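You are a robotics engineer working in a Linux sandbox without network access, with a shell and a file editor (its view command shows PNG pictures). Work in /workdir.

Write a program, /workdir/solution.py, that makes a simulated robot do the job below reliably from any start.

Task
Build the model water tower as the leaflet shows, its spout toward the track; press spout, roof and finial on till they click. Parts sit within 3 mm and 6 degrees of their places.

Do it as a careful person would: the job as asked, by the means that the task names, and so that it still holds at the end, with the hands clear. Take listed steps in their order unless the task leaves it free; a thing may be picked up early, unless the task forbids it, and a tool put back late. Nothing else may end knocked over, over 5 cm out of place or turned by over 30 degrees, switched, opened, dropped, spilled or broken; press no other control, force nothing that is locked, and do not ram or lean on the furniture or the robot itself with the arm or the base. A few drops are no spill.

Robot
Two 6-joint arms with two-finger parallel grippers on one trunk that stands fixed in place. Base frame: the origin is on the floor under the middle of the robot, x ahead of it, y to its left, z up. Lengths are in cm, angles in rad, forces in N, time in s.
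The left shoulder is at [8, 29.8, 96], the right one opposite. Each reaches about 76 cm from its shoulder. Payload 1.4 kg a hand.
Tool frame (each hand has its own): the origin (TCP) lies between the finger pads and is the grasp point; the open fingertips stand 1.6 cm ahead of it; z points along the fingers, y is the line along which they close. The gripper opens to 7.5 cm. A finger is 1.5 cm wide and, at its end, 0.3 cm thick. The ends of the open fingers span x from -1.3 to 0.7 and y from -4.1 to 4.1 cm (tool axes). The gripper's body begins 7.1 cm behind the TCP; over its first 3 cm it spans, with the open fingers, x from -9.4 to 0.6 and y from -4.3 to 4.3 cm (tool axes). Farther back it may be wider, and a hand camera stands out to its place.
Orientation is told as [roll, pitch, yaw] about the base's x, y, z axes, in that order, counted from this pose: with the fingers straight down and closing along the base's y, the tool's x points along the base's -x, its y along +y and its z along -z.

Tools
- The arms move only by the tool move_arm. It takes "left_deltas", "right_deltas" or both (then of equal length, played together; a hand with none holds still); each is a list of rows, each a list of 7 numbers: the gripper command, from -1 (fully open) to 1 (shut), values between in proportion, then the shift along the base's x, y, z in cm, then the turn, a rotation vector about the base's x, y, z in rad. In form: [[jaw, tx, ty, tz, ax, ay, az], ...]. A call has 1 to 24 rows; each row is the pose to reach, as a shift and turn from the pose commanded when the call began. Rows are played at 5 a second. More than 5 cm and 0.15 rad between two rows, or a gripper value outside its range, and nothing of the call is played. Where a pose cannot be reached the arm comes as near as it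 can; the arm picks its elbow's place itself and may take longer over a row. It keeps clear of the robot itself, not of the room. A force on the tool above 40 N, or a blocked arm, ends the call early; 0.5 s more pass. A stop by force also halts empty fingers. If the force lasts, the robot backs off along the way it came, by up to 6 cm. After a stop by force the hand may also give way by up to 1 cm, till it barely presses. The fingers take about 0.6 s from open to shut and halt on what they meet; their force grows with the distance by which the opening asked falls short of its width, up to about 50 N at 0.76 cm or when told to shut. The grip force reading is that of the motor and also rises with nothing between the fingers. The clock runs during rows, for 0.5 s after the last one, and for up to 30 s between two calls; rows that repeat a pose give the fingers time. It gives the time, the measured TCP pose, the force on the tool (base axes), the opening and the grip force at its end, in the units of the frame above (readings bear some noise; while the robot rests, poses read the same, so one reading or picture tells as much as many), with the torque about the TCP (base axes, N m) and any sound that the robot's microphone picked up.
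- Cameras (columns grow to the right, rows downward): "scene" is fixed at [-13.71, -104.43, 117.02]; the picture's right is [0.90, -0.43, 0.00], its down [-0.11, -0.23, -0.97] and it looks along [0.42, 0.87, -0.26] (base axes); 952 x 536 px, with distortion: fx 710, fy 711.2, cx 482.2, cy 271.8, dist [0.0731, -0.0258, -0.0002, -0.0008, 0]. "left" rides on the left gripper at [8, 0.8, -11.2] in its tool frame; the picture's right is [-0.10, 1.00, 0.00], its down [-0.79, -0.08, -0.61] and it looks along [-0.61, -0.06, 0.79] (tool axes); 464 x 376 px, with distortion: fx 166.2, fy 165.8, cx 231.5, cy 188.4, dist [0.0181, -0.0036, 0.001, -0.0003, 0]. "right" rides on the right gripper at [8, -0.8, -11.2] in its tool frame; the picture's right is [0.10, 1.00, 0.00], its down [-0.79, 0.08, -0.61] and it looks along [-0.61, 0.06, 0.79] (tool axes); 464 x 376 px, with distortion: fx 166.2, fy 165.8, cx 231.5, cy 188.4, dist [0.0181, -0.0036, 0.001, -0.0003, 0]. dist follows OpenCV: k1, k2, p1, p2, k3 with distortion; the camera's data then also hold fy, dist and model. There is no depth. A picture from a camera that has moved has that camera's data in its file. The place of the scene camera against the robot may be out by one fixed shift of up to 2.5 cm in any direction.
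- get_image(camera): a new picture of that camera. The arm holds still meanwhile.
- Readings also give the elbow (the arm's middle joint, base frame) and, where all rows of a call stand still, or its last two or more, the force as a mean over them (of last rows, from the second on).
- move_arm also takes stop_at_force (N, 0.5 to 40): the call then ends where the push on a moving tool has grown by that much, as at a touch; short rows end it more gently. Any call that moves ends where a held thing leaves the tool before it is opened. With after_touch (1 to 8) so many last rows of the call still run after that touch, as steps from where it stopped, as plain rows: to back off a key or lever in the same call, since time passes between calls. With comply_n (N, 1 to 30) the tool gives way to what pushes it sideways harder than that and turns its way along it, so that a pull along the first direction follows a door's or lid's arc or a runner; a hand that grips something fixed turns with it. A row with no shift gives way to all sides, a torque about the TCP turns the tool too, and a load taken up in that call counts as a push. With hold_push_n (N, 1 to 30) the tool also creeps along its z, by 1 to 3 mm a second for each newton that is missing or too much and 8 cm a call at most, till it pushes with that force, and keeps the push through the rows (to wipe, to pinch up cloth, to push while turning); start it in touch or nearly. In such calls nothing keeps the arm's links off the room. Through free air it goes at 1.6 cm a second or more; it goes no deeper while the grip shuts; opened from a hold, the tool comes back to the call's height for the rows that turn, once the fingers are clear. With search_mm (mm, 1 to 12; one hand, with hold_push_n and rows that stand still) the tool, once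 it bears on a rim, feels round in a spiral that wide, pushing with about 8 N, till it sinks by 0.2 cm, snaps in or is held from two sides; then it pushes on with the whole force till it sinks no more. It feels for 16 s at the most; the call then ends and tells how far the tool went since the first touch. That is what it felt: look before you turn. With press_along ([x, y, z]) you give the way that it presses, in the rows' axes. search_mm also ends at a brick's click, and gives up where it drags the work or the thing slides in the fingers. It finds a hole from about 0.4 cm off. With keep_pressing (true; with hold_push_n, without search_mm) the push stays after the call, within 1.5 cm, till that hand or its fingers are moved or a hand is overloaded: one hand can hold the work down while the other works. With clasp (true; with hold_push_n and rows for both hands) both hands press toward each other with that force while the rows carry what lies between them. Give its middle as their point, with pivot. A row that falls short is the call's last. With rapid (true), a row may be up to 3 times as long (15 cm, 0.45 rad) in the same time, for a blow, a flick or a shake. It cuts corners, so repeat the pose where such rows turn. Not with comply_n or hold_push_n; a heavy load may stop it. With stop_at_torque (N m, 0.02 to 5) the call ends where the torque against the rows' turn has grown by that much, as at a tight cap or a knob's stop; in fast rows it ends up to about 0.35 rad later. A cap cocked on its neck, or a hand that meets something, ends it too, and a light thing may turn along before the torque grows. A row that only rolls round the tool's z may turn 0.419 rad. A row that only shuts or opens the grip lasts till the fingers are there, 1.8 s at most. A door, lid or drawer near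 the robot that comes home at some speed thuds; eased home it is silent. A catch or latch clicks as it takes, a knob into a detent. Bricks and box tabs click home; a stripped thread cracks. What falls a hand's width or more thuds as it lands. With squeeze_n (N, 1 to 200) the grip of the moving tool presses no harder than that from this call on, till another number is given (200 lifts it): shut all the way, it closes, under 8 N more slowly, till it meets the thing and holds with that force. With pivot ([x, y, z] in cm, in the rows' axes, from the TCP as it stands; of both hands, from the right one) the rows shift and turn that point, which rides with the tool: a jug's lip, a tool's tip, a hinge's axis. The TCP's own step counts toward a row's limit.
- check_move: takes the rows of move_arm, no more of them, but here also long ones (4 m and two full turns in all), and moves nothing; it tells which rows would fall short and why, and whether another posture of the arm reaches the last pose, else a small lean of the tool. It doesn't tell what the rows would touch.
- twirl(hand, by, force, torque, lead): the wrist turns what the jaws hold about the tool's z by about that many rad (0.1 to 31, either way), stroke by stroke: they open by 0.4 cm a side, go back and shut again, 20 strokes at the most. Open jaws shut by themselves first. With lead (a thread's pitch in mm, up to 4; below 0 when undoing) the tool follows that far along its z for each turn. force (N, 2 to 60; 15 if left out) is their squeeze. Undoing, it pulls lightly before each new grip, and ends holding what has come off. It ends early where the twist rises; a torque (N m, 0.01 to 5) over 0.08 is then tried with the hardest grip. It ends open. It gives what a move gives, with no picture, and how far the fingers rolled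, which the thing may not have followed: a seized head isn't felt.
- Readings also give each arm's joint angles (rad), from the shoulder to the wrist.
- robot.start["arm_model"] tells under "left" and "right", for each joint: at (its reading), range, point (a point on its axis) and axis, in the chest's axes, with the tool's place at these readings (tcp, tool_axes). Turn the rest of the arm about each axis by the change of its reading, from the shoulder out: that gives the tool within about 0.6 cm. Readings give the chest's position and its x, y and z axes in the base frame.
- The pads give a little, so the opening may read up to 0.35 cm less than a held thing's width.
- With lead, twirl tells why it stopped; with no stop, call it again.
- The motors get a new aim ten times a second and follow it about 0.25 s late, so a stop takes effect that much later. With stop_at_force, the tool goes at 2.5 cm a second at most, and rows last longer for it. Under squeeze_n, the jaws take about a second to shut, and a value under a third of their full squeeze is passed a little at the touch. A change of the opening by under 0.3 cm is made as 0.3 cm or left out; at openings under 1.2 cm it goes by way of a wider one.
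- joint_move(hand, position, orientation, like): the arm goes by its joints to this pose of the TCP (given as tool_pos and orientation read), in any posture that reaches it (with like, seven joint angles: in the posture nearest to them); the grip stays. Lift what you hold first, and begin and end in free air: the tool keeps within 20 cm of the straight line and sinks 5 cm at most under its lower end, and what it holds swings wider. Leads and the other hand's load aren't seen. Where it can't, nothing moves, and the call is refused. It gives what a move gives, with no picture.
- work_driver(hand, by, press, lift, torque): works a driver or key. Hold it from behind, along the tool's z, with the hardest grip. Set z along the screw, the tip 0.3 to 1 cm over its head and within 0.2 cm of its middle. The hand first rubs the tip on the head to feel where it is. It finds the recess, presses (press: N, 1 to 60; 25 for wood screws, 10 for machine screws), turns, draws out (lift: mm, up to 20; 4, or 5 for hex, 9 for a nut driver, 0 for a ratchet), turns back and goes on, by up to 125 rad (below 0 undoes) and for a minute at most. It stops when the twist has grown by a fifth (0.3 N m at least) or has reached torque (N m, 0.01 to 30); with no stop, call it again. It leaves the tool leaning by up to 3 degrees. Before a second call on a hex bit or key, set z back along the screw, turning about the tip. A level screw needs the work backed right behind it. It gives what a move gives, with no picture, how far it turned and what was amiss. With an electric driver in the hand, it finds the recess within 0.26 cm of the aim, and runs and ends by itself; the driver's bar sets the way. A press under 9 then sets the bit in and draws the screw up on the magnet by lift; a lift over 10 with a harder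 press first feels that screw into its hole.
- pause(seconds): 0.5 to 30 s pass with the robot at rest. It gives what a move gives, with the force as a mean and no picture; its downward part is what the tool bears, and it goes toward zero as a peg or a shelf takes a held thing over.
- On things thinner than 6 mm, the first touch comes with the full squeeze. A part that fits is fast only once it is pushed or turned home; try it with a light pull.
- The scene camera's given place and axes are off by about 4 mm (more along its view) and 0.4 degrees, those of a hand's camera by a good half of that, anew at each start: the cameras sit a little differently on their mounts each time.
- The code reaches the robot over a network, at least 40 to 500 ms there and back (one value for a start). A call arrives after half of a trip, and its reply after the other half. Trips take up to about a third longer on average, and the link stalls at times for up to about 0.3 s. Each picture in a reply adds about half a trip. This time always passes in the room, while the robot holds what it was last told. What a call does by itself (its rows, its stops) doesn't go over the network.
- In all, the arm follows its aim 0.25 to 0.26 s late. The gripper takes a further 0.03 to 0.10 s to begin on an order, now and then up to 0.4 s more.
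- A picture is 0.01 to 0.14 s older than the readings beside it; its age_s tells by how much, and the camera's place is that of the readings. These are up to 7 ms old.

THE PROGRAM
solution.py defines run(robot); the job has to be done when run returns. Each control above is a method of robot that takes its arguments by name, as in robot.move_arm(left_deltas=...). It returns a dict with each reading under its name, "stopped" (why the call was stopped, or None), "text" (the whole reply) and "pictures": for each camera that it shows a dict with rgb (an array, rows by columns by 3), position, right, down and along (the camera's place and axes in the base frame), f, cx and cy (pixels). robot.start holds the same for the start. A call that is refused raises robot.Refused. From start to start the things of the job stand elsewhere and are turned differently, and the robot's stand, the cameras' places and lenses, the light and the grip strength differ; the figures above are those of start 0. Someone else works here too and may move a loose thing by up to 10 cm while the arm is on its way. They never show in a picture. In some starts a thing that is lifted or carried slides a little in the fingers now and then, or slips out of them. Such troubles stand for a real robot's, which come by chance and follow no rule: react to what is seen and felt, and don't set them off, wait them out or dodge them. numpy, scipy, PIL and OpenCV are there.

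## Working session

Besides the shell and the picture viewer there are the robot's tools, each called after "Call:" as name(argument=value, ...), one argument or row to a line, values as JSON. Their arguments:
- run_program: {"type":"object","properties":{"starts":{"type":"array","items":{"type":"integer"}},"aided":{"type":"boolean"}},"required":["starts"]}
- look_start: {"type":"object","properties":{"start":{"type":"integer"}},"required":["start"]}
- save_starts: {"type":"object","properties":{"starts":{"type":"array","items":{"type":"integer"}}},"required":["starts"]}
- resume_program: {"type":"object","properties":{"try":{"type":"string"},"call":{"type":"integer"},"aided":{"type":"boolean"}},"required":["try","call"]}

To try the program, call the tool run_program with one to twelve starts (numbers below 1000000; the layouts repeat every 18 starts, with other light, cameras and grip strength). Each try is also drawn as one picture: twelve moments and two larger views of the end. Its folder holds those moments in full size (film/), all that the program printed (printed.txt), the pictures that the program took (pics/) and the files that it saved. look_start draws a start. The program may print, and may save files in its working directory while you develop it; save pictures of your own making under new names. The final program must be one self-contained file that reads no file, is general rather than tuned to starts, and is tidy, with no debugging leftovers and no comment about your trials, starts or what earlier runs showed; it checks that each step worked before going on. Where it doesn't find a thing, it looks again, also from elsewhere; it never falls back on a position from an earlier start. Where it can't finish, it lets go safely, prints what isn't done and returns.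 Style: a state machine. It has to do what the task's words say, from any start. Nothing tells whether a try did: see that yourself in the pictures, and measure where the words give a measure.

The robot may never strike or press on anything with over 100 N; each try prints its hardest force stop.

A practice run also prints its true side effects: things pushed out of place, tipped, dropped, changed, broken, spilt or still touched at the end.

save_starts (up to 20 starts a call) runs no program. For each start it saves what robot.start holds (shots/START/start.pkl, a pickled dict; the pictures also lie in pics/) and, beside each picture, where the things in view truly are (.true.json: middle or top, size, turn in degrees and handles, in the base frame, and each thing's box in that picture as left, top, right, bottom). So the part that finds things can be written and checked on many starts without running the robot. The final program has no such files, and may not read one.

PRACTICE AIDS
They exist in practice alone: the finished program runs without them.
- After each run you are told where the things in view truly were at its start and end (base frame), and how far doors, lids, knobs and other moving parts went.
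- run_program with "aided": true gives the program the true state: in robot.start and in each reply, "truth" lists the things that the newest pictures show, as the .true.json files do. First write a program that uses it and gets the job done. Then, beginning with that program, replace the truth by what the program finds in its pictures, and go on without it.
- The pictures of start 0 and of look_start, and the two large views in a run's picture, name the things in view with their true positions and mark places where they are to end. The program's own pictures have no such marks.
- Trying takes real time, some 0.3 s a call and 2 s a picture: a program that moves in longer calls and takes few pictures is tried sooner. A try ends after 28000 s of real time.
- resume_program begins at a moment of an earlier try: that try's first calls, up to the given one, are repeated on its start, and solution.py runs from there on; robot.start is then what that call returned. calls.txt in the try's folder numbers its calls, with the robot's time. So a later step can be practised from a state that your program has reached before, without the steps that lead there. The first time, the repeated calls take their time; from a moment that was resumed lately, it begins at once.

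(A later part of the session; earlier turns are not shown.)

```bash
cd /workdir; for f in src/e_*.py; do echo "#### $f"; cat $f; done
```

```text
#### src/e_world.py
from d_parts import *
from contextlib import contextmanager


class Trouble(Exception):
    """A step did not go as planned; the state machine decides what comes next."""


class Outdated(Trouble):
    """Things lie a little otherwise than the plan assumed."""


class Missing(Trouble):
    """A body is not where it was."""

    def __init__(self, body):
        super().__init__("the %s is not where it was" % body.name)
        self.body = body


# ----------------------------------------------------------------------------
# An arm: its readings, its commands, and where it truly is
# ----------------------------------------------------------------------------
OFFSETS, BASE, PLAY, MOUNT = (slice(i, i + 6) for i in range(0, 24, 6))
JOINT_PLAY = np.array([0.0022, 0.0015, 0.0015, 0.002, 0.003, 0.003])


class Arm:
    """The readings come from the motors. error holds the estimate of what lies between them and the truth:
    joint offsets, a nudge of the arm's foot, the joints' play since the last move, and a nudge of the camera."""

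    def __init__(self, robot, name, first):
        start = robot.start
        self.robot, self.name, self.slot = robot, name, np.arange(first, first + 24)
        self.side = 1 if name == "left" else -1
        chest = pose(np.array(start["chest axes"]).T, start["chest position"])
        self.kin = Kinematics(start["arm_model"][name], chest)
        self.foot = pose(None, self.kin.points[0])
        self.error = np.zeros(24)
        self.load, self.load_width, self.opening = None, 0.0, OPEN
        self.sent = pose(from_rpy(start[name + "_orientation"]), start[name + "_tool_pos"])
        self.lens = View(start["pictures"][name])
        self.mount = inv(self.sent) @ self.lens.T
        self.take(start)
        self.rested = self.q

    def take(self, reply):
        reading = {key[len(self.name) + 1:]: value for key, value in reply.items() if key.startswith(self.name)}
        self.width, self.force = reading["grip_width"], np.array(reading["force"])
        self.q = np.array(reading["joint angles"])[REAL_JOINTS]
        self.reads(pose(from_rpy(reading["orientation"]), reading["tool_pos"]))

    def reads(self, T):
        q = self.kin.inverse(T)
        self.read, self.q = T, self.q if np.isnan(q).any() else q
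        self.refresh()

    def refresh(self):
        self.base = nudged(self.foot, self.error[BASE]) @ inv(self.foot)
        self.tool = self.chain(self.q + self.error[PLAY])[2]
        self.camera = self.tool @ nudged(self.mount, self.error[MOUNT])

    def chain(self, q):
        """The true places of the joints' points and axes and of the tool when the joints read q."""
        points, axes, T = self.kin.chain(q + self.error[OFFSETS])
        return apply(self.base, points), axes @ self.base[:3, :3].T, self.base @ T

    def joints(self, T, slack=0.0):
        """What the joints must read for the tool to be truly at T; None where that leaves less slack."""
        q = self.kin.inverse(inv(self.base) @ T) - self.error[OFFSETS]
        return q if self.kin.slack(q) >= slack else None

    def slack(self, T):
        return self.kin.slack(self.kin.inverse(inv(self.base) @ T) - self.error[OFFSETS])

    def rates(self, point):
        """How the errors nudge a frame at point that rides on the tool."""
        points, axes, _ = self.chain(self.q)
        joints = np.vstack([np.cross(axes, point - points).T, axes.T])
        return np.hstack([joints, carry(point - self.foot[:3, 3]), joints, np.zeros((6, 6))])

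    def play(self, poses, **options):
        """Sends poses (as the motors should read them) as rows; gives the last reply."""
        jaw = float(np.clip(1 - 2 * self.opening / OPEN, -1, 1))
        for i in range(0, len(poses), 24):
            rows = [[jaw] + gap(self.sent, T).tolist() for T in poses[i:i + 24]]
            reply = self.robot.move_arm(**{self.name + "_deltas": rows}, **options)
            self.take(reply)
            self.sent = poses[i:i + 24][-1]
            if reply["stopped"] or "hold_push_n" in options:
                self.sent = self.read
                break
        return reply

    def photograph(self):
        picture = self.robot.get_image(camera=self.name)["pictures"][self.name]
        view = View(picture)
        self.reads(view.T @ inv(self.mount))
        view.arm, view.T = self, self.camera
        return view


# ----------------------------------------------------------------------------
# The world: one Kalman filter over both arms' errors and all bodies' poses
# ----------------------------------------------------------------------------
SLID = spread([0.3, 0.3, 0.01], [0.001, 0.001, 0.04])
BUMPED = spread([0.5, 0.5, 0.2], [0.08, 0.08, 0.12])
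SLIPPED = spread([0.25, 0.03, 0.25], [0.012, 0.08, 0.012])
ROCKED = spread([0.2, 0.2, 0.12], 0.04)


class Body:
    """One thing. T is its pose in the room, or in the tool's frame while an arm holds it; None until it is found.
    base is the body that it is plugged into, and with which it moves."""

    def __init__(self, part, first):
        self.part, self.shape, self.name = part, part.shape, part.name
        self.slot = np.arange(first, first + 6)
        self.T, self.holder, self.base = None, None, None

    @property
    def pose(self):
        return self.holder.tool @ self.T if self.holder else self.T

    @property
    def centre(self):
        return apply(self.pose, self.shape.centre)

    @property
    def leeway(self):
        """How it may have moved, if it is not seen where it was."""
        return SLIPPED if self.holder else ROCKED if self.base else BUMPED if self.part.pinches else SLID


class World:
    gains = []  #DBG
    def __init__(self, robot):
        self.rng = np.random.default_rng(0)
        self.arms = [Arm(robot, "left", 0), Arm(robot, "right", 24)]
        kit = [FOOTING, TRESTLE_RACK, TANK_RACK, LEAFLET, CASING, BENT, BENT, PLATFORM, SPOUT, TANK, ROOF, FINIAL,
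               LADDER]
        self.bodies = [Body(part, 48 + 6 * i) for i, part in enumerate(kit)]
        self.footing, self.trestle_rack, self.tank_rack, self.leaflet = self.bodies[:4]
        self.cov = np.zeros((48 + 6 * len(kit),) * 2)
        for arm in self.arms:
            sigma = np.r_[0.015, 0.015, 0.02, 0.05, 0.04, 0.04, [1.2] * 3, [0.003] * 3, JOINT_PLAY,
                          [0.22] * 3, [0.003] * 3]
            self.cov[arm.slot, arm.slot] = sigma ** 2
            self.correct(self.tool_rates(arm, arm.tool[:3, 3]), np.diag([2.5] * 3 + [0] * 3), np.zeros(6))

    def other(self, arm):
        return self.arms[arm is self.arms[0]]

    def known(self, but=()):
        return [body for body in self.bodies if body.T is not None and body not in but]

    # -- the filter
    def tool_rates(self, arm, point):
        H = np.zeros((6, len(self.cov)))
        H[:, arm.slot] = arm.rates(point)
        return H

    def camera_rates(self, arm, point):
        H = self.tool_rates(arm, point)
        H[:, arm.slot[MOUNT]] = carry(point - arm.camera[:3, 3]) @ turned(arm.tool[:3, :3])
        return H

    def body_rates(self, body, point):
        H = self.tool_rates(body.holder, point) if body.holder else np.zeros((6, len(self.cov)))
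        H[:, body.slot] = carry(point - body.pose[:3, 3]) @ turned(body.holder.tool[:3, :3] if body.holder else np.eye(3))
        return H

    def correct(self, H, info, pull):
        """Takes in evidence whose cost is 0.5 z' info z - pull' z, where z is H times the state's correction."""
        PH = self.cov @ H.T
        gain = PH @ np.linalg.inv(np.eye(6) + info @ H @ PH)
        change = gain @ pull
        self.cov -= gain @ info @ PH.T
        self.cov = (self.cov + self.cov.T) / 2
        for arm in self.arms:
            arm.error += change[arm.slot]
            arm.refresh()
        for body in self.known():
            body.T = nudged(body.T, change[body.slot])

    def snapshot(self):
        return self.cov.copy(), [arm.error.copy() for arm in self.arms], [(body.T, body.base) for body in self.bodies]

    def restore(self, snapshot):
        self.cov = snapshot[0].copy()
        for arm, error in zip(self.arms, snapshot[1]):
            arm.error = error.copy()
            arm.refresh()
        for body, state in zip(self.bodies, snapshot[2]):
            body.T, body.base = state

    def rewrite(self, slot, H, noise):
        """The errors in slot become H times the state, plus noise."""
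        rows = H @ self.cov
        corner = rows @ H.T + noise
        self.cov[slot, :], self.cov[:, slot] = rows, rows.T
        self.cov[np.ix_(slot, slot)] = corner

    def reseat(self, arm):
        """The joints sit anew in their play."""
        arm.error[PLAY] = 0
        arm.refresh()
        self.rewrite(arm.slot[PLAY], np.zeros((6, len(self.cov))), np.diag(JOINT_PLAY) ** 2)

    def moved(self, arm):
        """With a move the joints' offsets drift, the more the farther it goes, and what is held may creep."""
        self.reseat(arm)
        self.cov[arm.slot[OFFSETS], arm.slot[OFFSETS]] += 0.0003 ** 2 + JOINT_PLAY ** 2 * norm(arm.q - arm.rested)
        arm.rested = arm.q
        if arm.load:
            self.loosen(arm.load, SLIPPED / 200)

    def stack(self, body):
        """The body with all that is plugged into it."""
        return [body] + [rider for other in self.known() if other.base is body for rider in self.stack(other)]

    def loosen(self, body, cov):
        """The body's stack may have moved by a nudge with this spread (about its middle, in its parent's axes)."""
        about = apply(body.T, body.shape.centre)
        G = np.zeros((len(self.cov), 6))
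        for rider in self.stack(body):
            G[rider.slot] = carry(rider.T[:3, 3] - about)
            if rider.part.round:
                G[rider.slot[3:]] -= np.outer(rider.T[:3, 2], rider.T[:3, 2]) @ G[rider.slot[3:]]
        self.cov += G @ cov @ G.T

    def put(self, body, T, cov, holder=None):
        """Starts the body's estimate afresh."""
        if body.holder:
            body.holder.load = None
        body.T, body.holder, body.base = T, holder, None
        if holder:
            holder.load, holder.load_width = body, holder.width
        self.rewrite(body.slot, np.zeros((6, len(self.cov))), 0)
        self.loosen(body, cov)

    def let_go(self, body):
        self.rewrite(body.slot, self.body_rates(body, body.pose[:3, 3]), 0)
        body.T, body.holder.load, body.holder = body.pose, None, None

    def tie(self, body, base, T, cov):
        """Takes in that the body lies at the pose T within the spread cov, as seen from base (None: the room)."""
        point = body.pose[:3, 3]
        H = self.body_rates(body, point) - (self.body_rates(base, point) if base else 0)
        info = np.linalg.inv(cov)
        self.correct(H, info, info @ gap(body.pose, T))

    def reframe(self, body, change):
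        """Moves the body's frame by a change that leaves its shape where it is."""
        H = np.zeros((6, len(self.cov)))
        H[:, body.slot] = carry((body.T @ change - body.T)[:3, 3])
        self.rewrite(body.slot, H, 0)
        body.T = body.T @ change

    # -- pictures
    def hands(self, viewer):
        """The grippers as things that hide others: shape, pose, and how much to allow around them."""
        return [(hand_shape(round(arm.width, 1), arm is not viewer), arm.tool, 0.12 if arm is viewer else 0.3)
                for arm in self.arms]

    def postures(self):
        return {arm: (arm.q, arm.width) for arm in self.arms}

    def photograph(self, arm):
        view = arm.photograph()
        view.postures, view.fits = self.postures(), {}
        return view

    @contextmanager
    def supposing(self, postures):
        """For a while, reckons with the arms at these joint readings and openings."""
        def assume(wanted):
            for arm, (q, width) in wanted.items():
                if norm(q - arm.q) > 0.002:
                    arm.q, arm.width = q, width
                    self.reseat(arm)

        present = self.postures()
        assume(postures)
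        yield
        assume(present)

    @contextmanager
    def recalling(self, view):
        """For a while, reckons with the arms as they stood when the view was taken."""
        with self.supposing(view.postures):
            view.T = view.arm.camera
            yield

    def scene(self, but=()):
        return [(body.shape, body.pose) for body in self.known(but)]

    def outline(self, view, body):
        return Edges(view, body.shape, body.pose, self.scene([body]), self.hands(view.arm))

    def absorb(self, view, H, fit, prior):
        """Takes in a fit, less sharp than it claims: edges are found with a bias, which tells most in depth,
        and the filter is only nearly linear while the joints' offsets are still in doubt."""
        points = apply(fit.T, fit.edges.local)
        middle, uv = points.mean(0), view.project(points)
        ray = middle - view.T[:3, 3]
        pixel, size = norm(ray) / view.focal[0], 2 * math.sqrt(uv.var(0).sum())
        doubt = self.cov.diagonal()[view.arm.slot[OFFSETS]].sum()
        floor = spread(0.09 * pixel, 0.25 / size) + spread(2 * doubt * norm(ray), 2 * doubt)
        floor[:3, :3] += np.outer(ray, ray) * (0.3 / size) ** 2
        A = carry(fit.T[:3, 3] - middle)
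        soften = np.linalg.inv(np.eye(6) + fit.info @ A @ floor @ A.T)
        self.correct(H, soften @ fit.info, soften @ (fit.pull + fit.info @ gap(prior, fit.T)))

    def measure_fingers(self, view):
        arm = view.arm
        H = self.tool_rates(arm, arm.tool[:3, 3]) - self.camera_rates(arm, arm.tool[:3, 3])
        view.T = arm.camera
        fit = Fit(view, hand_shape(arm.width), arm.tool, H @ self.cov @ H.T, [], [], self.rng)
        if fit.match > 0.7:
            self.absorb(view, H, fit, arm.tool)

    def sighting(self, view, body, point):
        """How the errors nudge the body about point as the view's camera sees it, and that nudge's covariance."""
        H = self.body_rates(body, point) - self.camera_rates(view.arm, point)
        pixel = norm(body.centre - view.T[:3, 3]) / view.focal[0]
        return H, H @ self.cov @ H.T + spread(0.25 * pixel, 0.25 * pixel / body.shape.radius)

    def measure(self, view, body, hint=None):
        """Fits the body to the view, and takes the fit in if it is good."""
        with self.recalling(view):
            T = body.pose
            H, cov = self.sighting(view, body, T[:3, 3])
            fit = Fit(view, body.shape, T, cov, self.scene([body]), self.hands(view.arm), self.rng, hint)
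            if fit.good:
                self.absorb(view, H, fit, T)
        return fit

    def follow(self, views, body):
        """Measures the body in the views. Where they agree poorly with it, searches all of them at once
        for a better pose within its leeway, and then farther out."""
        before = self.snapshot()
        fits = [self.measure(view, body) for view in views]
        for farther, content in ((1, 0.7), (3, 0.45)):
            count = sum(fit.count for fit in fits)
            if count < 8 or all(fit.count < 8 or (fit.match > content and fit.surprise < 8 * farther) for fit in fits):
                break
            kept, outlines = self.snapshot(), []
            self.restore(before)
            self.loosen(body, body.leeway * farther ** 2)
            for view in views:
                with self.recalling(view):
                    outlines.append(self.outline(view, body))
                    cov = self.sighting(view, body, body.pose[:3, 3])[1]
            hint = search_pose(outlines, body.pose, cov, self.rng), spread(0.04, 0.04 / body.shape.radius)
            moved = [self.measure(view, body, hint) for view in views]
            gain = sum(fit.worth for fit in moved) - sum(fit.worth for fit in fits)
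            self.gains.append((body.name, farther, round(gain, 1), round(count), round(overall(fits), 2), round(overall(moved), 2), round(norm(hint[0][:3, 3] - before[2][self.bodies.index(body)][0][:3, 3]), 2) if not body.holder else 0))  #DBG
            if overall(moved) > 0.5 and gain > (1.5 + 0.04 * count) * farther:
                fits = moved
                self.gains[-1] += ("TAKEN",)  #DBG
            else:
                self.restore(kept)
        for view, fit in zip(views, fits):
            view.fits[body] = fit

    def look(self, arms, focus=()):
        """Views by these arms' cameras, in which the nearest landmarks and the bodies in focus are followed."""
        views = [self.photograph(arm) for arm in arms]
        landmarks = sorted(self.known(self.bodies[3:]), key=lambda body: norm(body.centre - arms[-1].tool[:3, 3]))
        self.gains = []  #DBG
        for body in dict.fromkeys(landmarks[:2] + list(focus)):
            self.follow(views, body)
        return views


def seen(views, body):
    return any(view.fits[body].good for view in views)


def absent(views, body):
    """Whether the body should be in plain sight in the views, and is not there."""
    fits = [view.fits[body] for view in views]
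    return sum(fit.count for fit in fits) > 10 and not seen(views, body) and overall(fits) < 0.32
```

```bash
cd /workdir; for f in src/f_*.py src/g_*.py; do echo "#### $f"; cat $f; done
```

```text
#### src/f_move.py
from e_world import *
from scipy.sparse.csgraph import dijkstra
from scipy.spatial.distance import cdist

# ----------------------------------------------------------------------------
# Keeping clear, and getting from one pose to another
# ----------------------------------------------------------------------------
ROBOT_PLATE = Shape(9).box((-20, 18.5), 84, (74, 85.5), BLACK, 0).done()
JOINT_SWEEP = np.array([40, 35, 30, 22, 18, 10])
LINK_RADII = np.array([4.4] * 6 + [4.2] * 6 + [3.8, 3.6, 4.1, 3.5])


def link_spheres(points, axes, T, wrist_in_tool):
    """The middles of spheres that cover the upper arm, the forearm and the wrist."""
    shoulder, elbow, pitch = points[1:4]
    crook = elbow + 4.5 * np.cross(unit(pitch - elbow), axes[1])
    wrist = apply(T, wrist_in_tool)
    return np.vstack([np.linspace(shoulder, elbow, 6), np.linspace(crook, pitch, 6), wrist, (wrist + pitch) / 2,
                      wrist - 5.6 * axes[4], (wrist + pitch) / 2 - 4 * axes[4]])


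class Room:
    """What one arm has to keep clear of. With partner, that includes the other arm where it now stands."""

    def __init__(self, world, arm, but=(), partner=True):
        other = world.other(arm)
        self.arm, self.wall = arm, world.wall
        self.things = [(ROBOT_PLATE, np.eye(4))] + [(b.shape, b.pose) for b in world.known(but)
                                                    if not b.holder or (partner and b.holder is other)]
        self.spheres = np.zeros((0, 3))
        if partner:
            self.add_arm(other, other.q, other.width)

    def add_arm(self, other, q, width):
        points, axes, T = other.chain(q)
        self.spheres = np.vstack([self.spheres, link_spheres(points, axes, T, other.kin.wrist_in_tool)])
        self.things.append((hand_shape(round(width, 1), True), T))

    def clearance(self, q, width, load=None):
        """The least distance of the arm at the joint readings q from anything; load is a part and its grip."""
        joints, axes, T = self.arm.chain(q)
        links = link_spheres(joints, axes, T, self.arm.kin.wrist_in_tool)
        local, radii = HAND_POINTS + np.outer(HAND_SIDES * width / 2, Y), HAND_RADII
        if load:
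            local = np.vstack([local, apply(load[1], load[0].skin[::2])])
            radii = np.pad(radii, (0, len(local) - len(radii)), constant_values=0.1)
        hand = apply(T, local)
        points, radii = np.vstack([hand, links[3:]]), np.r_[radii, LINK_RADII[3:]]
        least = min((points[:, 2] - radii).min() - TABLE_Z, self.wall - (points[:, 1] + radii).max())
        low, high = points.min(0) - 7, points.max(0) + 7
        for shape, place in self.things:
            middle = apply(place, shape.centre)
            if (middle + shape.radius > low).all() and (middle - shape.radius < high).all():
                least = min(least, (shape.distance(place, points) - radii).min())
        least = min(least, (cdist(hand[::3], links[:10]) - LINK_RADII[:10]).min() + 1)
        if len(self.spheres):
            apart = cdist(points, self.spheres).reshape(len(points), -1, len(LINK_RADII)) - LINK_RADII
            least = min(least, (apart.min((1, 2)) - radii).min() - 0.5)
        return float(least)

    def path(self, start, goal, width, load, rng):
        """Joint readings from start to goal, between which straight runs of the joints keep clear; else None."""
        arm, weight = self.arm, JOINT_SWEEP
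        ends = np.array([start, goal])
        room = np.array([self.clearance(q, width, load) for q in ends])
        checked = {}

        def free(q):
            key = tuple(q.round(3))
            if key not in checked:
                away = np.linalg.norm((ends - q) * weight, axis=1)
                need = min(2.2, (np.minimum(0.6 * room, room - 0.1) + 0.12 * away).min())
                checked[key] = self.clearance(q, width, load) >= need
            return checked[key]

        def open_way(a, b):
            n = math.ceil(norm((b - a) * weight) / 1.5) + 1
            return all(free(q) for q in np.linspace(a, b, n + 1)[1:-1][rng.permutation(n - 1)])

        nodes, shut = [start, goal], set()
        tools = [arm.chain(q)[2] for q in ends]
        for effort in (0, 30, 150):
            vias = [shifted(T, up * Z - back * T[:3, 2]) for T in tools
                    for up, back in ((4, 0), (0, 4), (0, 9), (9, 0), (6, 6), (16, 0), (14, 8))] if not effort else []
            for _ in range(effort):
                T = arm.chain(start + (goal - start) * rng.uniform(-0.1, 1.1, 6))[2]
                vias.append(nudged(T, rng.normal(size=6) * [6, 6, 6, 0.3, 0.3, 0.4] + [-4, 0, 10, 0, 0, 0]))
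            nodes += [q for q in (arm.joints(T, 0.03) for T in vias) if q is not None and free(q)]
            cost = cdist(nodes * weight, nodes * weight) + 6
            for _ in range(200):
                for i, j in shut:
                    cost[i, j] = cost[j, i] = 0
                before = dijkstra(cost, indices=0, return_predecessors=True)[1]
                if before[1] < 0:
                    break
                route = [1]
                while route[0]:
                    route.insert(0, before[route[0]])
                blocked = next(((i, j) for i, j in zip(route, route[1:]) if not open_way(nodes[i], nodes[j])), None)
                if blocked is None:
                    return [nodes[i] for i in route]
                shut.add(blocked)


def eased(at_share, fastest=4.0):
    """Poses along at_share(0..1), slow at both ends and with no step too long for a row."""
    n = 1
    while True:
        s = np.arange(n + 1) / n
        poses = [at_share(share) for share in 0.3 * s + 0.7 * s * s * (3 - 2 * s)]
        steps = np.array([gap(a, b) for a, b in zip(poses, poses[1:])])
        over = max(np.linalg.norm(steps[:, :3], axis=1).max() / fastest, np.linalg.norm(steps[:, 3:], axis=1).max() / 0.135)
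        if over <= 1:
            return poses[1:]
        n = max(n + 1, int(n * over * 0.9))


class Mover(World):
    """The world with the moves that go through free air."""

    def __init__(self, robot):
        super().__init__(robot)
        self.wall, self.snaps = max(47.0, self.arms[0].tool[1, 3] + 8), 0

    def send(self, arm, poses, **options):
        reply = arm.play(poses, **options)
        self.moved(arm)
        self.snaps += "snap" in reply["text"]
        if arm.load and (arm.width < arm.load_width - 0.4 or arm.width < 0.04):
            body = arm.load
            self.let_go(body)
            raise Missing(body)
        if reply["stopped"]:
            raise Trouble("the %s arm was stopped: %s" % (arm.name, reply["stopped"]))

    def command(self, arm, T):
        """The pose that the motors should read for the tool to be truly at T."""
        q = arm.joints(T, -0.02)
        if q is None:
            raise Trouble("the %s arm cannot reach there" % arm.name)
        return arm.kin.forward(q)

    def straight(self, arm, T, fastest=1.0):
        start, goal = arm.sent, self.command(arm, T)
        self.send(arm, eased(lambda s: between(start, goal, s), fastest))

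    def set_jaws(self, arm, opening, **options):
        arm.opening = min(opening, OPEN)
        self.send(arm, [arm.sent] * 3, **options)

    def load_of(self, arm):
        return (arm.load.part, arm.load.T) if arm.load else None

    def travel(self, arm, T, opening=None):
        """Takes the tool to T along a clear way; the other arm steps aside if it must."""
        goal, load, other = arm.joints(T, -0.02), self.load_of(arm), self.other(arm)
        if goal is None:
            raise Trouble("the %s arm cannot reach there" % arm.name)
        width = max(arm.width, opening or 0)
        for last in (False, True):
            room = Room(self, arm)
            hemmed = room.clearance(goal, width, load) < min(1.0, Room(self, arm, partner=False).clearance(goal, width, load) - 0.01)
            route = None if hemmed and not last else room.path(arm.q, goal, width, load, self.rng)
            if route is not None or last or other.load:
                break
            self.park(other)
        if route is None:
            raise Trouble("no clear way for the %s arm" % arm.name)
        for a, b in zip(route, route[1:]):
            if b is route[-1] and opening is not None:
                arm.opening = min(opening, OPEN)
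            self.send(arm, eased(lambda s: arm.kin.forward(a + (b - a) * s), 3.0 if load else 4.0))
        miss = gap(arm.read, arm.sent)
        if norm(miss[:3]) > 1.5 or norm(miss[3:]) > 0.06:
            arm.sent = arm.read
            raise Trouble("the %s arm fell short" % arm.name)

    def park(self, arm):
        T = pose(HAND_DOWN, [29, 31 * arm.side, 100])
        if norm(gap(arm.tool, T)) > 2:
            self.travel(arm, T)

    # -- looking from the side
    def sight_lines(self, eye, bodies, point, hands):
        """The share of each body's edges near point that eye can see."""
        shares = []
        for body in bodies:
            points = apply(body.pose, body.shape.points)
            near = np.linalg.norm(points - point, axis=1)
            points = points[near < np.sort(near)[len(near) // 2] + 0.5]
            points = points[::len(points) // 40 + 1]
            rays, reach = unit(points - eye), np.linalg.norm(points - eye, axis=1)
            shown = body.shape.cast(body.pose, eye, rays)[0] > reach - 0.15
            free = shown.copy()
            for shape, T in self.scene([body]) + hands:
                free &= shape.cast(T, eye, rays, 0.1)[0] > reach - 0.3
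            shares.append(free.sum() / max(shown.sum(), 1))
        return shares

    def viewpoint(self, room, bodies, point, across, rises, blockers=()):
        """A tool pose, clear in the room, from which its arm's camera sees the bodies near point:
        from one of these rises above the level, and from a direction unlike those across."""
        arm, options = room.arm, []
        mount = inv(nudged(arm.mount, arm.error[MOUNT]))
        for azimuth in np.arange(0, 2 * np.pi, np.pi / 10):
            for rise in rises:
                ray = rot(Z * azimuth) @ rot(Y * rise) @ X
                novel = min([math.sin(min(angle(ray, other), 1.2)) for other in across] or [1])
                turns = [rot(ray * roll) @ turn_onto([0, -0.42, 1], ray) for roll in np.arange(8) * np.pi / 4]
                for reach in (16, 20, 25, 32):
                    tools = np.array([pose(R, point - ray * reach) @ mount for R in turns])
                    far = np.linalg.norm((arm.kin.inverse(tools) - arm.q) * JOINT_SWEEP, axis=1)
                    order = [i for i in np.argsort(far) if arm.slack(tools[i]) > 0.06]
                    if order:
                        merit = novel / reach * (1 - 0.2 * rise) * math.exp(-0.002 * far[order[0]])
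                        options.append((merit, point - ray * reach, tools[order]))
        best, best_score, tried = None, 0.0, 0
        for merit, eye, tools in sorted(options, key=lambda option: -option[0]):
            if merit <= best_score or tried > 60:
                break
            T = next((T for T in tools if room.clearance(arm.joints(T), OPEN) > 2.0), None)
            if T is not None:
                shares = self.sight_lines(eye, bodies, point, [(hand_shape(OPEN), T)] + list(blockers))
                score, tried = merit * (0.05 + np.prod(shares) ** (1 / len(bodies))) / 1.05, tried + 1
                if score > best_score:
                    best, best_score = T, score
        return best

    def close_view(self, bodies, point, views, rises=(0.75, 1.05), focus=()):
        """A view of the bodies near point by the nearest free hand, from another side than the views."""
        across = [point - view.T[:3, 3] for view in views]
        for arm in sorted(self.arms, key=lambda arm: norm(point - arm.foot[:3, 3])):
            other = self.other(arm)
            T = None if arm.load else self.viewpoint(Room(self, arm, partner=bool(other.load)), bodies, point, across,
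                                                     rises, [(hand_shape(round(other.width, 1), True), other.tool)])
            if T is not None:
                self.travel(arm, T, OPEN)
                return self.look(arm, focus)
        raise Trouble("no hand can get a close look at the %s" % bodies[-1].name)

    def overview(self, shaken):
        """Views of the whole table from above; with shaken, from somewhat other places."""
        views = []
        for arm, (outer, inner) in zip(self.arms, ((32, 10), (-30, -8))):
            self.park(self.other(arm))
            for x, y, lean in ((35, outer, 0), (47, outer, 0.35), (47, inner, 0.35), (35, inner, 0)):
                yaw = 0.6 * math.atan2(y - arm.foot[1, 3], x - arm.foot[0, 3])
                T = pose(rot(Z * yaw) @ rot(-Y * lean) @ HAND_DOWN, [x, y, 90])
                T = nudged(T, shaken * self.rng.uniform([-5, -7, 0, -0.2, -0.1, -0.5], [1, 7, 3, 0.2, 0.1, 0.5]))
                room, load = Room(self, arm), self.load_of(arm)
                for place in (shifted(T, up * Z) for up in (0, 3, 6, 9, 12)):
                    q = arm.joints(place, 0.03)
                    if q is not None and room.clearance(q, OPEN, load) > 2.5:
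                        self.travel(arm, place, None if load else OPEN)
                        views.append(self.photograph(arm))
                        break
        return views
#### src/g_grasp.py
from f_move import *
from scipy import ndimage

# ----------------------------------------------------------------------------
# Which hand takes a part how, and where it must be set down on the way to change the grip
# ----------------------------------------------------------------------------
STAND_OFF = 3.5
LIFT = 2.5 * Z
HAND_CORNERS = hand_shape(3.0, True).vertices


@lru_cache(maxsize=None)
def grips_of(part):
    """All ways to hold a part: the tool's pose in the part's frame, the width there, and a cost."""
    found = []
    for point, axis, width, cost in part.pinches:
        mirrored = len(part.twins) > 1 and not point[0] and not axis[2]
        for closing in [axis] if mirrored else [axis, -axis]:
            for lean in np.radians([0] if part.round and axis[2] else np.arange(-180, 180, 6)):
                fingers = rot(closing * lean) @ (X if axis[2] else -Z)
                for depth, extra in ((0.6, 0.0), (1.2, 0.6), (1.45, 4.0 if part.round else 1.8)):
                    T = pose(tool_axes(closing, fingers), point - depth * fingers)
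                    if hand_shape(width + 0.3).distance(T, part.skin).min() > 0.04:
                        found.append((T, width, cost + extra))
    return found


def press_grips(part):
    """The ways to bear down on a fitted part. The spout stands on the platform's overhang, which would tip:
    there one open finger goes on the spout and the other on the far side of the deck."""
    if part is not SPOUT:
        return [(T, width, cost + 6 * (1 + T[2, 2])) for T, width, cost in grips_of(part) if T[2, 2] < -0.6]
    top, deck, found = np.array([0, 0, 3.0]), np.array([0, 6.3, -0.15]), []
    for closing in (unit(top - deck), unit(deck - top)):
        for lean in np.radians(np.arange(-36, 37, 6)):
            fingers = rot(closing * lean) @ np.cross(unit(deck - top), X)
            T = pose(tool_axes(closing, fingers), (top + deck) / 2 + 0.6 * Z - 1.5 * fingers)
            found.append((T, norm(top - deck) - 0.26, 3 * lean ** 2))
    return found


class Ground:
    """The height of the table, with the things of a scene on it, between two corners."""

    def __init__(self, scene, low, high):
        self.low, grid = np.array(low), np.mgrid[low[0]:high[0]:0.5, low[1]:high[1]:0.5].transpose(1, 2, 0)
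        self.points = np.dstack([grid, np.full(grid.shape[:2], TABLE_Z)])
        eye = self.points.mean((0, 1)) + 5000 * Z
        rays = unit(self.points.reshape(-1, 3) - eye)
        for shape, T in scene:
            top = eye[2] + rays[:, 2] * shape.cast(T, eye, rays)[0]
            self.points[..., 2] = np.maximum(self.points[..., 2], top.reshape(grid.shape[:2]))

    def lift(self, part, poses):
        """How far the part must be raised from each pose to lie on the ground."""
        points = part.skin[::len(part.skin) // 60 + 1] @ poses[:, :3, :3].transpose(0, 2, 1) + poses[:, None, :3, 3]
        under = lookup(self.points[..., 2].T, (points[..., :2] - self.low) / 0.5, cv2.INTER_NEAREST)
        return np.percentile(under - points[..., 2], 97, axis=1)


class Spot:
    """A pose T at which a part is taken or left; entry is the shift by which it comes and goes.

    cost[arm, grip, twin] starts as a hopeful guess and is made exact, where needed, by verify.
    """

    def __init__(self, plan, T, entry=LIFT, toll=0.0):
        self.plan, self.T, self.entry, self.toll = plan, T, entry, toll
        self.tools = tools = T @ plan.twins[None] @ plan.grips[:, None]
        backed, raised = tools.copy(), tools.copy()
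        backed[..., :3, 3] -= STAND_OFF * tools[..., :3, 2]
        raised[..., :3, 3] += entry
        lean = np.arccos(np.clip(-tools[..., 2, 2], -1, 1))
        above = lean < 1.7
        above[above] = (tools[above][:, 2, :3] @ HAND_CORNERS.T).min(-1) + tools[above][:, 2, 3] > TABLE_Z + 0.1
        self.cost = np.full((2,) + lean.shape, np.inf)
        for cost, arm in zip(self.cost, plan.arms):
            slack = arm.slack(np.stack([tools[above], backed[above], raised[above]])).min(0)
            cost[above] = np.where(slack > 0.05, 0.6 * lean[above] ** 2 + 5 * np.maximum(0.28 - slack, 0), np.inf)
            for hold in plan.failed:
                if hold.arm is arm and norm(hold.tool[:3, 3] - T[:3, 3]) < 15:
                    cost += 4 * np.exp(-((tools - hold.tool) ** 2 * [8, 8, 8, 0.1]).sum((-1, -2)))
        self.openings = {}

    def verify(self, index):
        """Checks the hand against what stands around, and picks how far it opens there."""
        arm, room, T = self.plan.arms[index[0]], self.plan.rooms[index[0]], self.tools[index[1:]]
        width, best = self.plan.widths[index[1]], (np.inf, None)
        for margin, extra in ((0.85, 0.0), (0.5, 0.5), (0.3, 1.5)):
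            opening = min(width + 2 * margin, OPEN)
            clear = room.clearance(arm.joints(T), opening)
            if clear > 0.08 and extra < best[0]:
                further = [(shifted(T, -s * STAND_OFF * T[:3, 2]), opening) for s in (0.5, 1)]
                further.append((shifted(T, self.entry), width))
                clear = min([clear] + [room.clearance(arm.joints(P, -1), w) for P, w in further])
                if clear > 0.08:
                    best = min(best, (extra + 2.5 * max(0.7 - clear, 0), opening))
            if clear < -1 or best[0] <= extra:
                break
        self.cost[index] += best[0]
        self.openings[index] = best[1]


class Hold:
    """One hand's grip on a part at a spot. The part lies there at spot.T @ twin, the tool at that @ grip."""

    def __init__(self, spot, index):
        plan = spot.plan
        self.spot, self.arm, self.twin = spot, plan.arms[index[0]], plan.twins[index[2]]
        self.grip, self.width = plan.grips[index[1]], plan.widths[index[1]]
        self.tool, self.opening = spot.tools[index[1:]], spot.openings[index]


class Plan:
    """The search for the holds (take, leave, take, leave, ...) that bring a body from where it lies or is held
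    to another pose. It shuns those like the failed ones."""

    def __init__(self, world, body, failed, grips):
        self.world, self.body, self.arms, self.failed = world, body, world.arms, failed
        self.rooms = [Room(world, arm, [body], partner=False) for arm in world.arms]
        present = [(inv(body.T), body.holder.width, 0.0)] if body.holder else []
        self.grips, self.widths, self.costs = (np.array(column) for column in zip(*present + grips))
        self.twins = np.array(body.part.twins)
        self.source = Spot(self, body.pose)
        if body.holder:
            index = (world.arms.index(body.holder), 0, 0)
            self.source.cost[:] = np.inf
            self.source.cost[index], self.source.openings[index] = 0.0, None

    def to_seat(self, seat, entry):
        target = Spot(self, seat, entry)
        holds, cost = self.route([], 1, target)
        if cost > 6:
            stations = self.stations()
            for legs in (2, 3, 4):
                if cost > 5 * legs - 4:
                    holds, cost = min((holds, cost), self.route(stations, legs, target), key=lambda way: way[1])
        self.cost = cost  #DBG
        return holds

    def to_station(self):
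        """The holds that bring the body to any free place."""
        start = self.source.cost.min(-1)
        spots = sorted(self.stations(), key=lambda spot: spot.toll + (start + spot.cost.min(-1)).min())
        return next(filter(None, (self.route([], 1, spot)[0] for spot in spots[:40])), None)

    def in_place(self):
        return self.route([], 1, self.source)[0]

    def places(self):
        """Level places on the table or a rack with the most room around them, far apart."""
        racks = [body.centre[1] for body in self.world.bodies[1:3]]
        points = Ground(self.world.scene([self.body]), (20, min(racks) - 14), (70, max(racks) + 14)).points
        grid, height = points[..., :2], points[..., 2]
        offsets = np.hypot(*np.mgrid[-24:25, -24:25]) / 2
        under = offsets < self.body.shape.radius + 0.6
        level = ndimage.maximum_filter(height, footprint=under) - ndimage.minimum_filter(height, footprint=under) < 0.25
        crowd = ndimage.grey_dilation(height, structure=-0.3 * offsets) - height
        cost = np.where(level & (height < TABLE_Z + 2.3), crowd + 0.06 * np.abs(grid[..., 0] - 38), np.inf)
        cost[(grid[..., 0] < 27) | (grid[..., 0] > 56) | (np.abs(grid[..., 1] - np.mean(racks)) > np.ptp(racks) / 2 + 8)] = np.inf
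        cost += 0.025 * np.abs(grid[..., 1]) + 1.0 * (height > TABLE_Z + 1.2)
        found = []
        while len(found) < 4 and cost.min() < np.inf:
            best = np.unravel_index(cost.argmin(), cost.shape)
            found.append(np.append(grid[best], height[best]))
            cost[np.linalg.norm(grid - grid[best], axis=-1) < 11] = np.inf
        return found

    def stations(self):
        part, spots = self.body.part, []
        for place in self.places():
            for rest, margin in part.rests:
                upright = abs(rest[2, 2]) > 0.99
                toll = 3 + 0.25 / margin + (part.round and not upright) * part.shape.radius
                for yaw in np.arange(0, 2 * np.pi / (len(part.twins) if upright else 1) - 0.01, np.pi / 6):
                    spots.append(Spot(self, at(*place, yaw) @ rest, toll=toll))
        return spots

    def route(self, stations, legs, target):
        """The cheapest holds for so many carries, and their cost."""
        spots = [self.source] + stations + [target]
        best = np.array([spot.cost.min(-1).ravel() for spot in spots])
        tolls, grip_cost = np.array([spot.toll for spot in stations]), np.tile(self.costs, 2)
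        regrip_cost = grip_cost.copy()
        if self.body.holder:
            regrip_cost[::len(self.grips)] = np.inf
        for _ in range(2500 if stations or legs == 1 else 0):
            held, trail = best[0] + grip_cost, []
            for _ in range(legs - 1):
                arriving = held + best[1:-1]
                leaving = (arriving.min(1) + tolls)[:, None] + best[1:-1] + regrip_cost
                held = leaving.min(0)
                trail.append((arriving.argmin(1), leaving.argmin(0)))
            node = int((held + best[-1]).argmin())
            total = held[node] + best[-1, node]
            if total == np.inf:
                break
            steps = [(len(spots) - 1, node)]
            for came_by, came_from in trail[::-1]:
                station = came_from[node]
                steps += [(station + 1, node), (station + 1, came_by[station])]
                node = came_by[station]
            holds = []
            for i, node in [(0, node)] + steps[::-1]:
                index = divmod(int(node), len(self.grips))
                index += (int(spots[i].cost[index].argmin()),)
                if index not in spots[i].openings:
                    spots[i].verify(index)
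                    best[i, node] = spots[i].cost[index[:2]].min()
                    break
                holds.append(Hold(spots[i], index))
            else:
                return holds, total
        return None, np.inf
```

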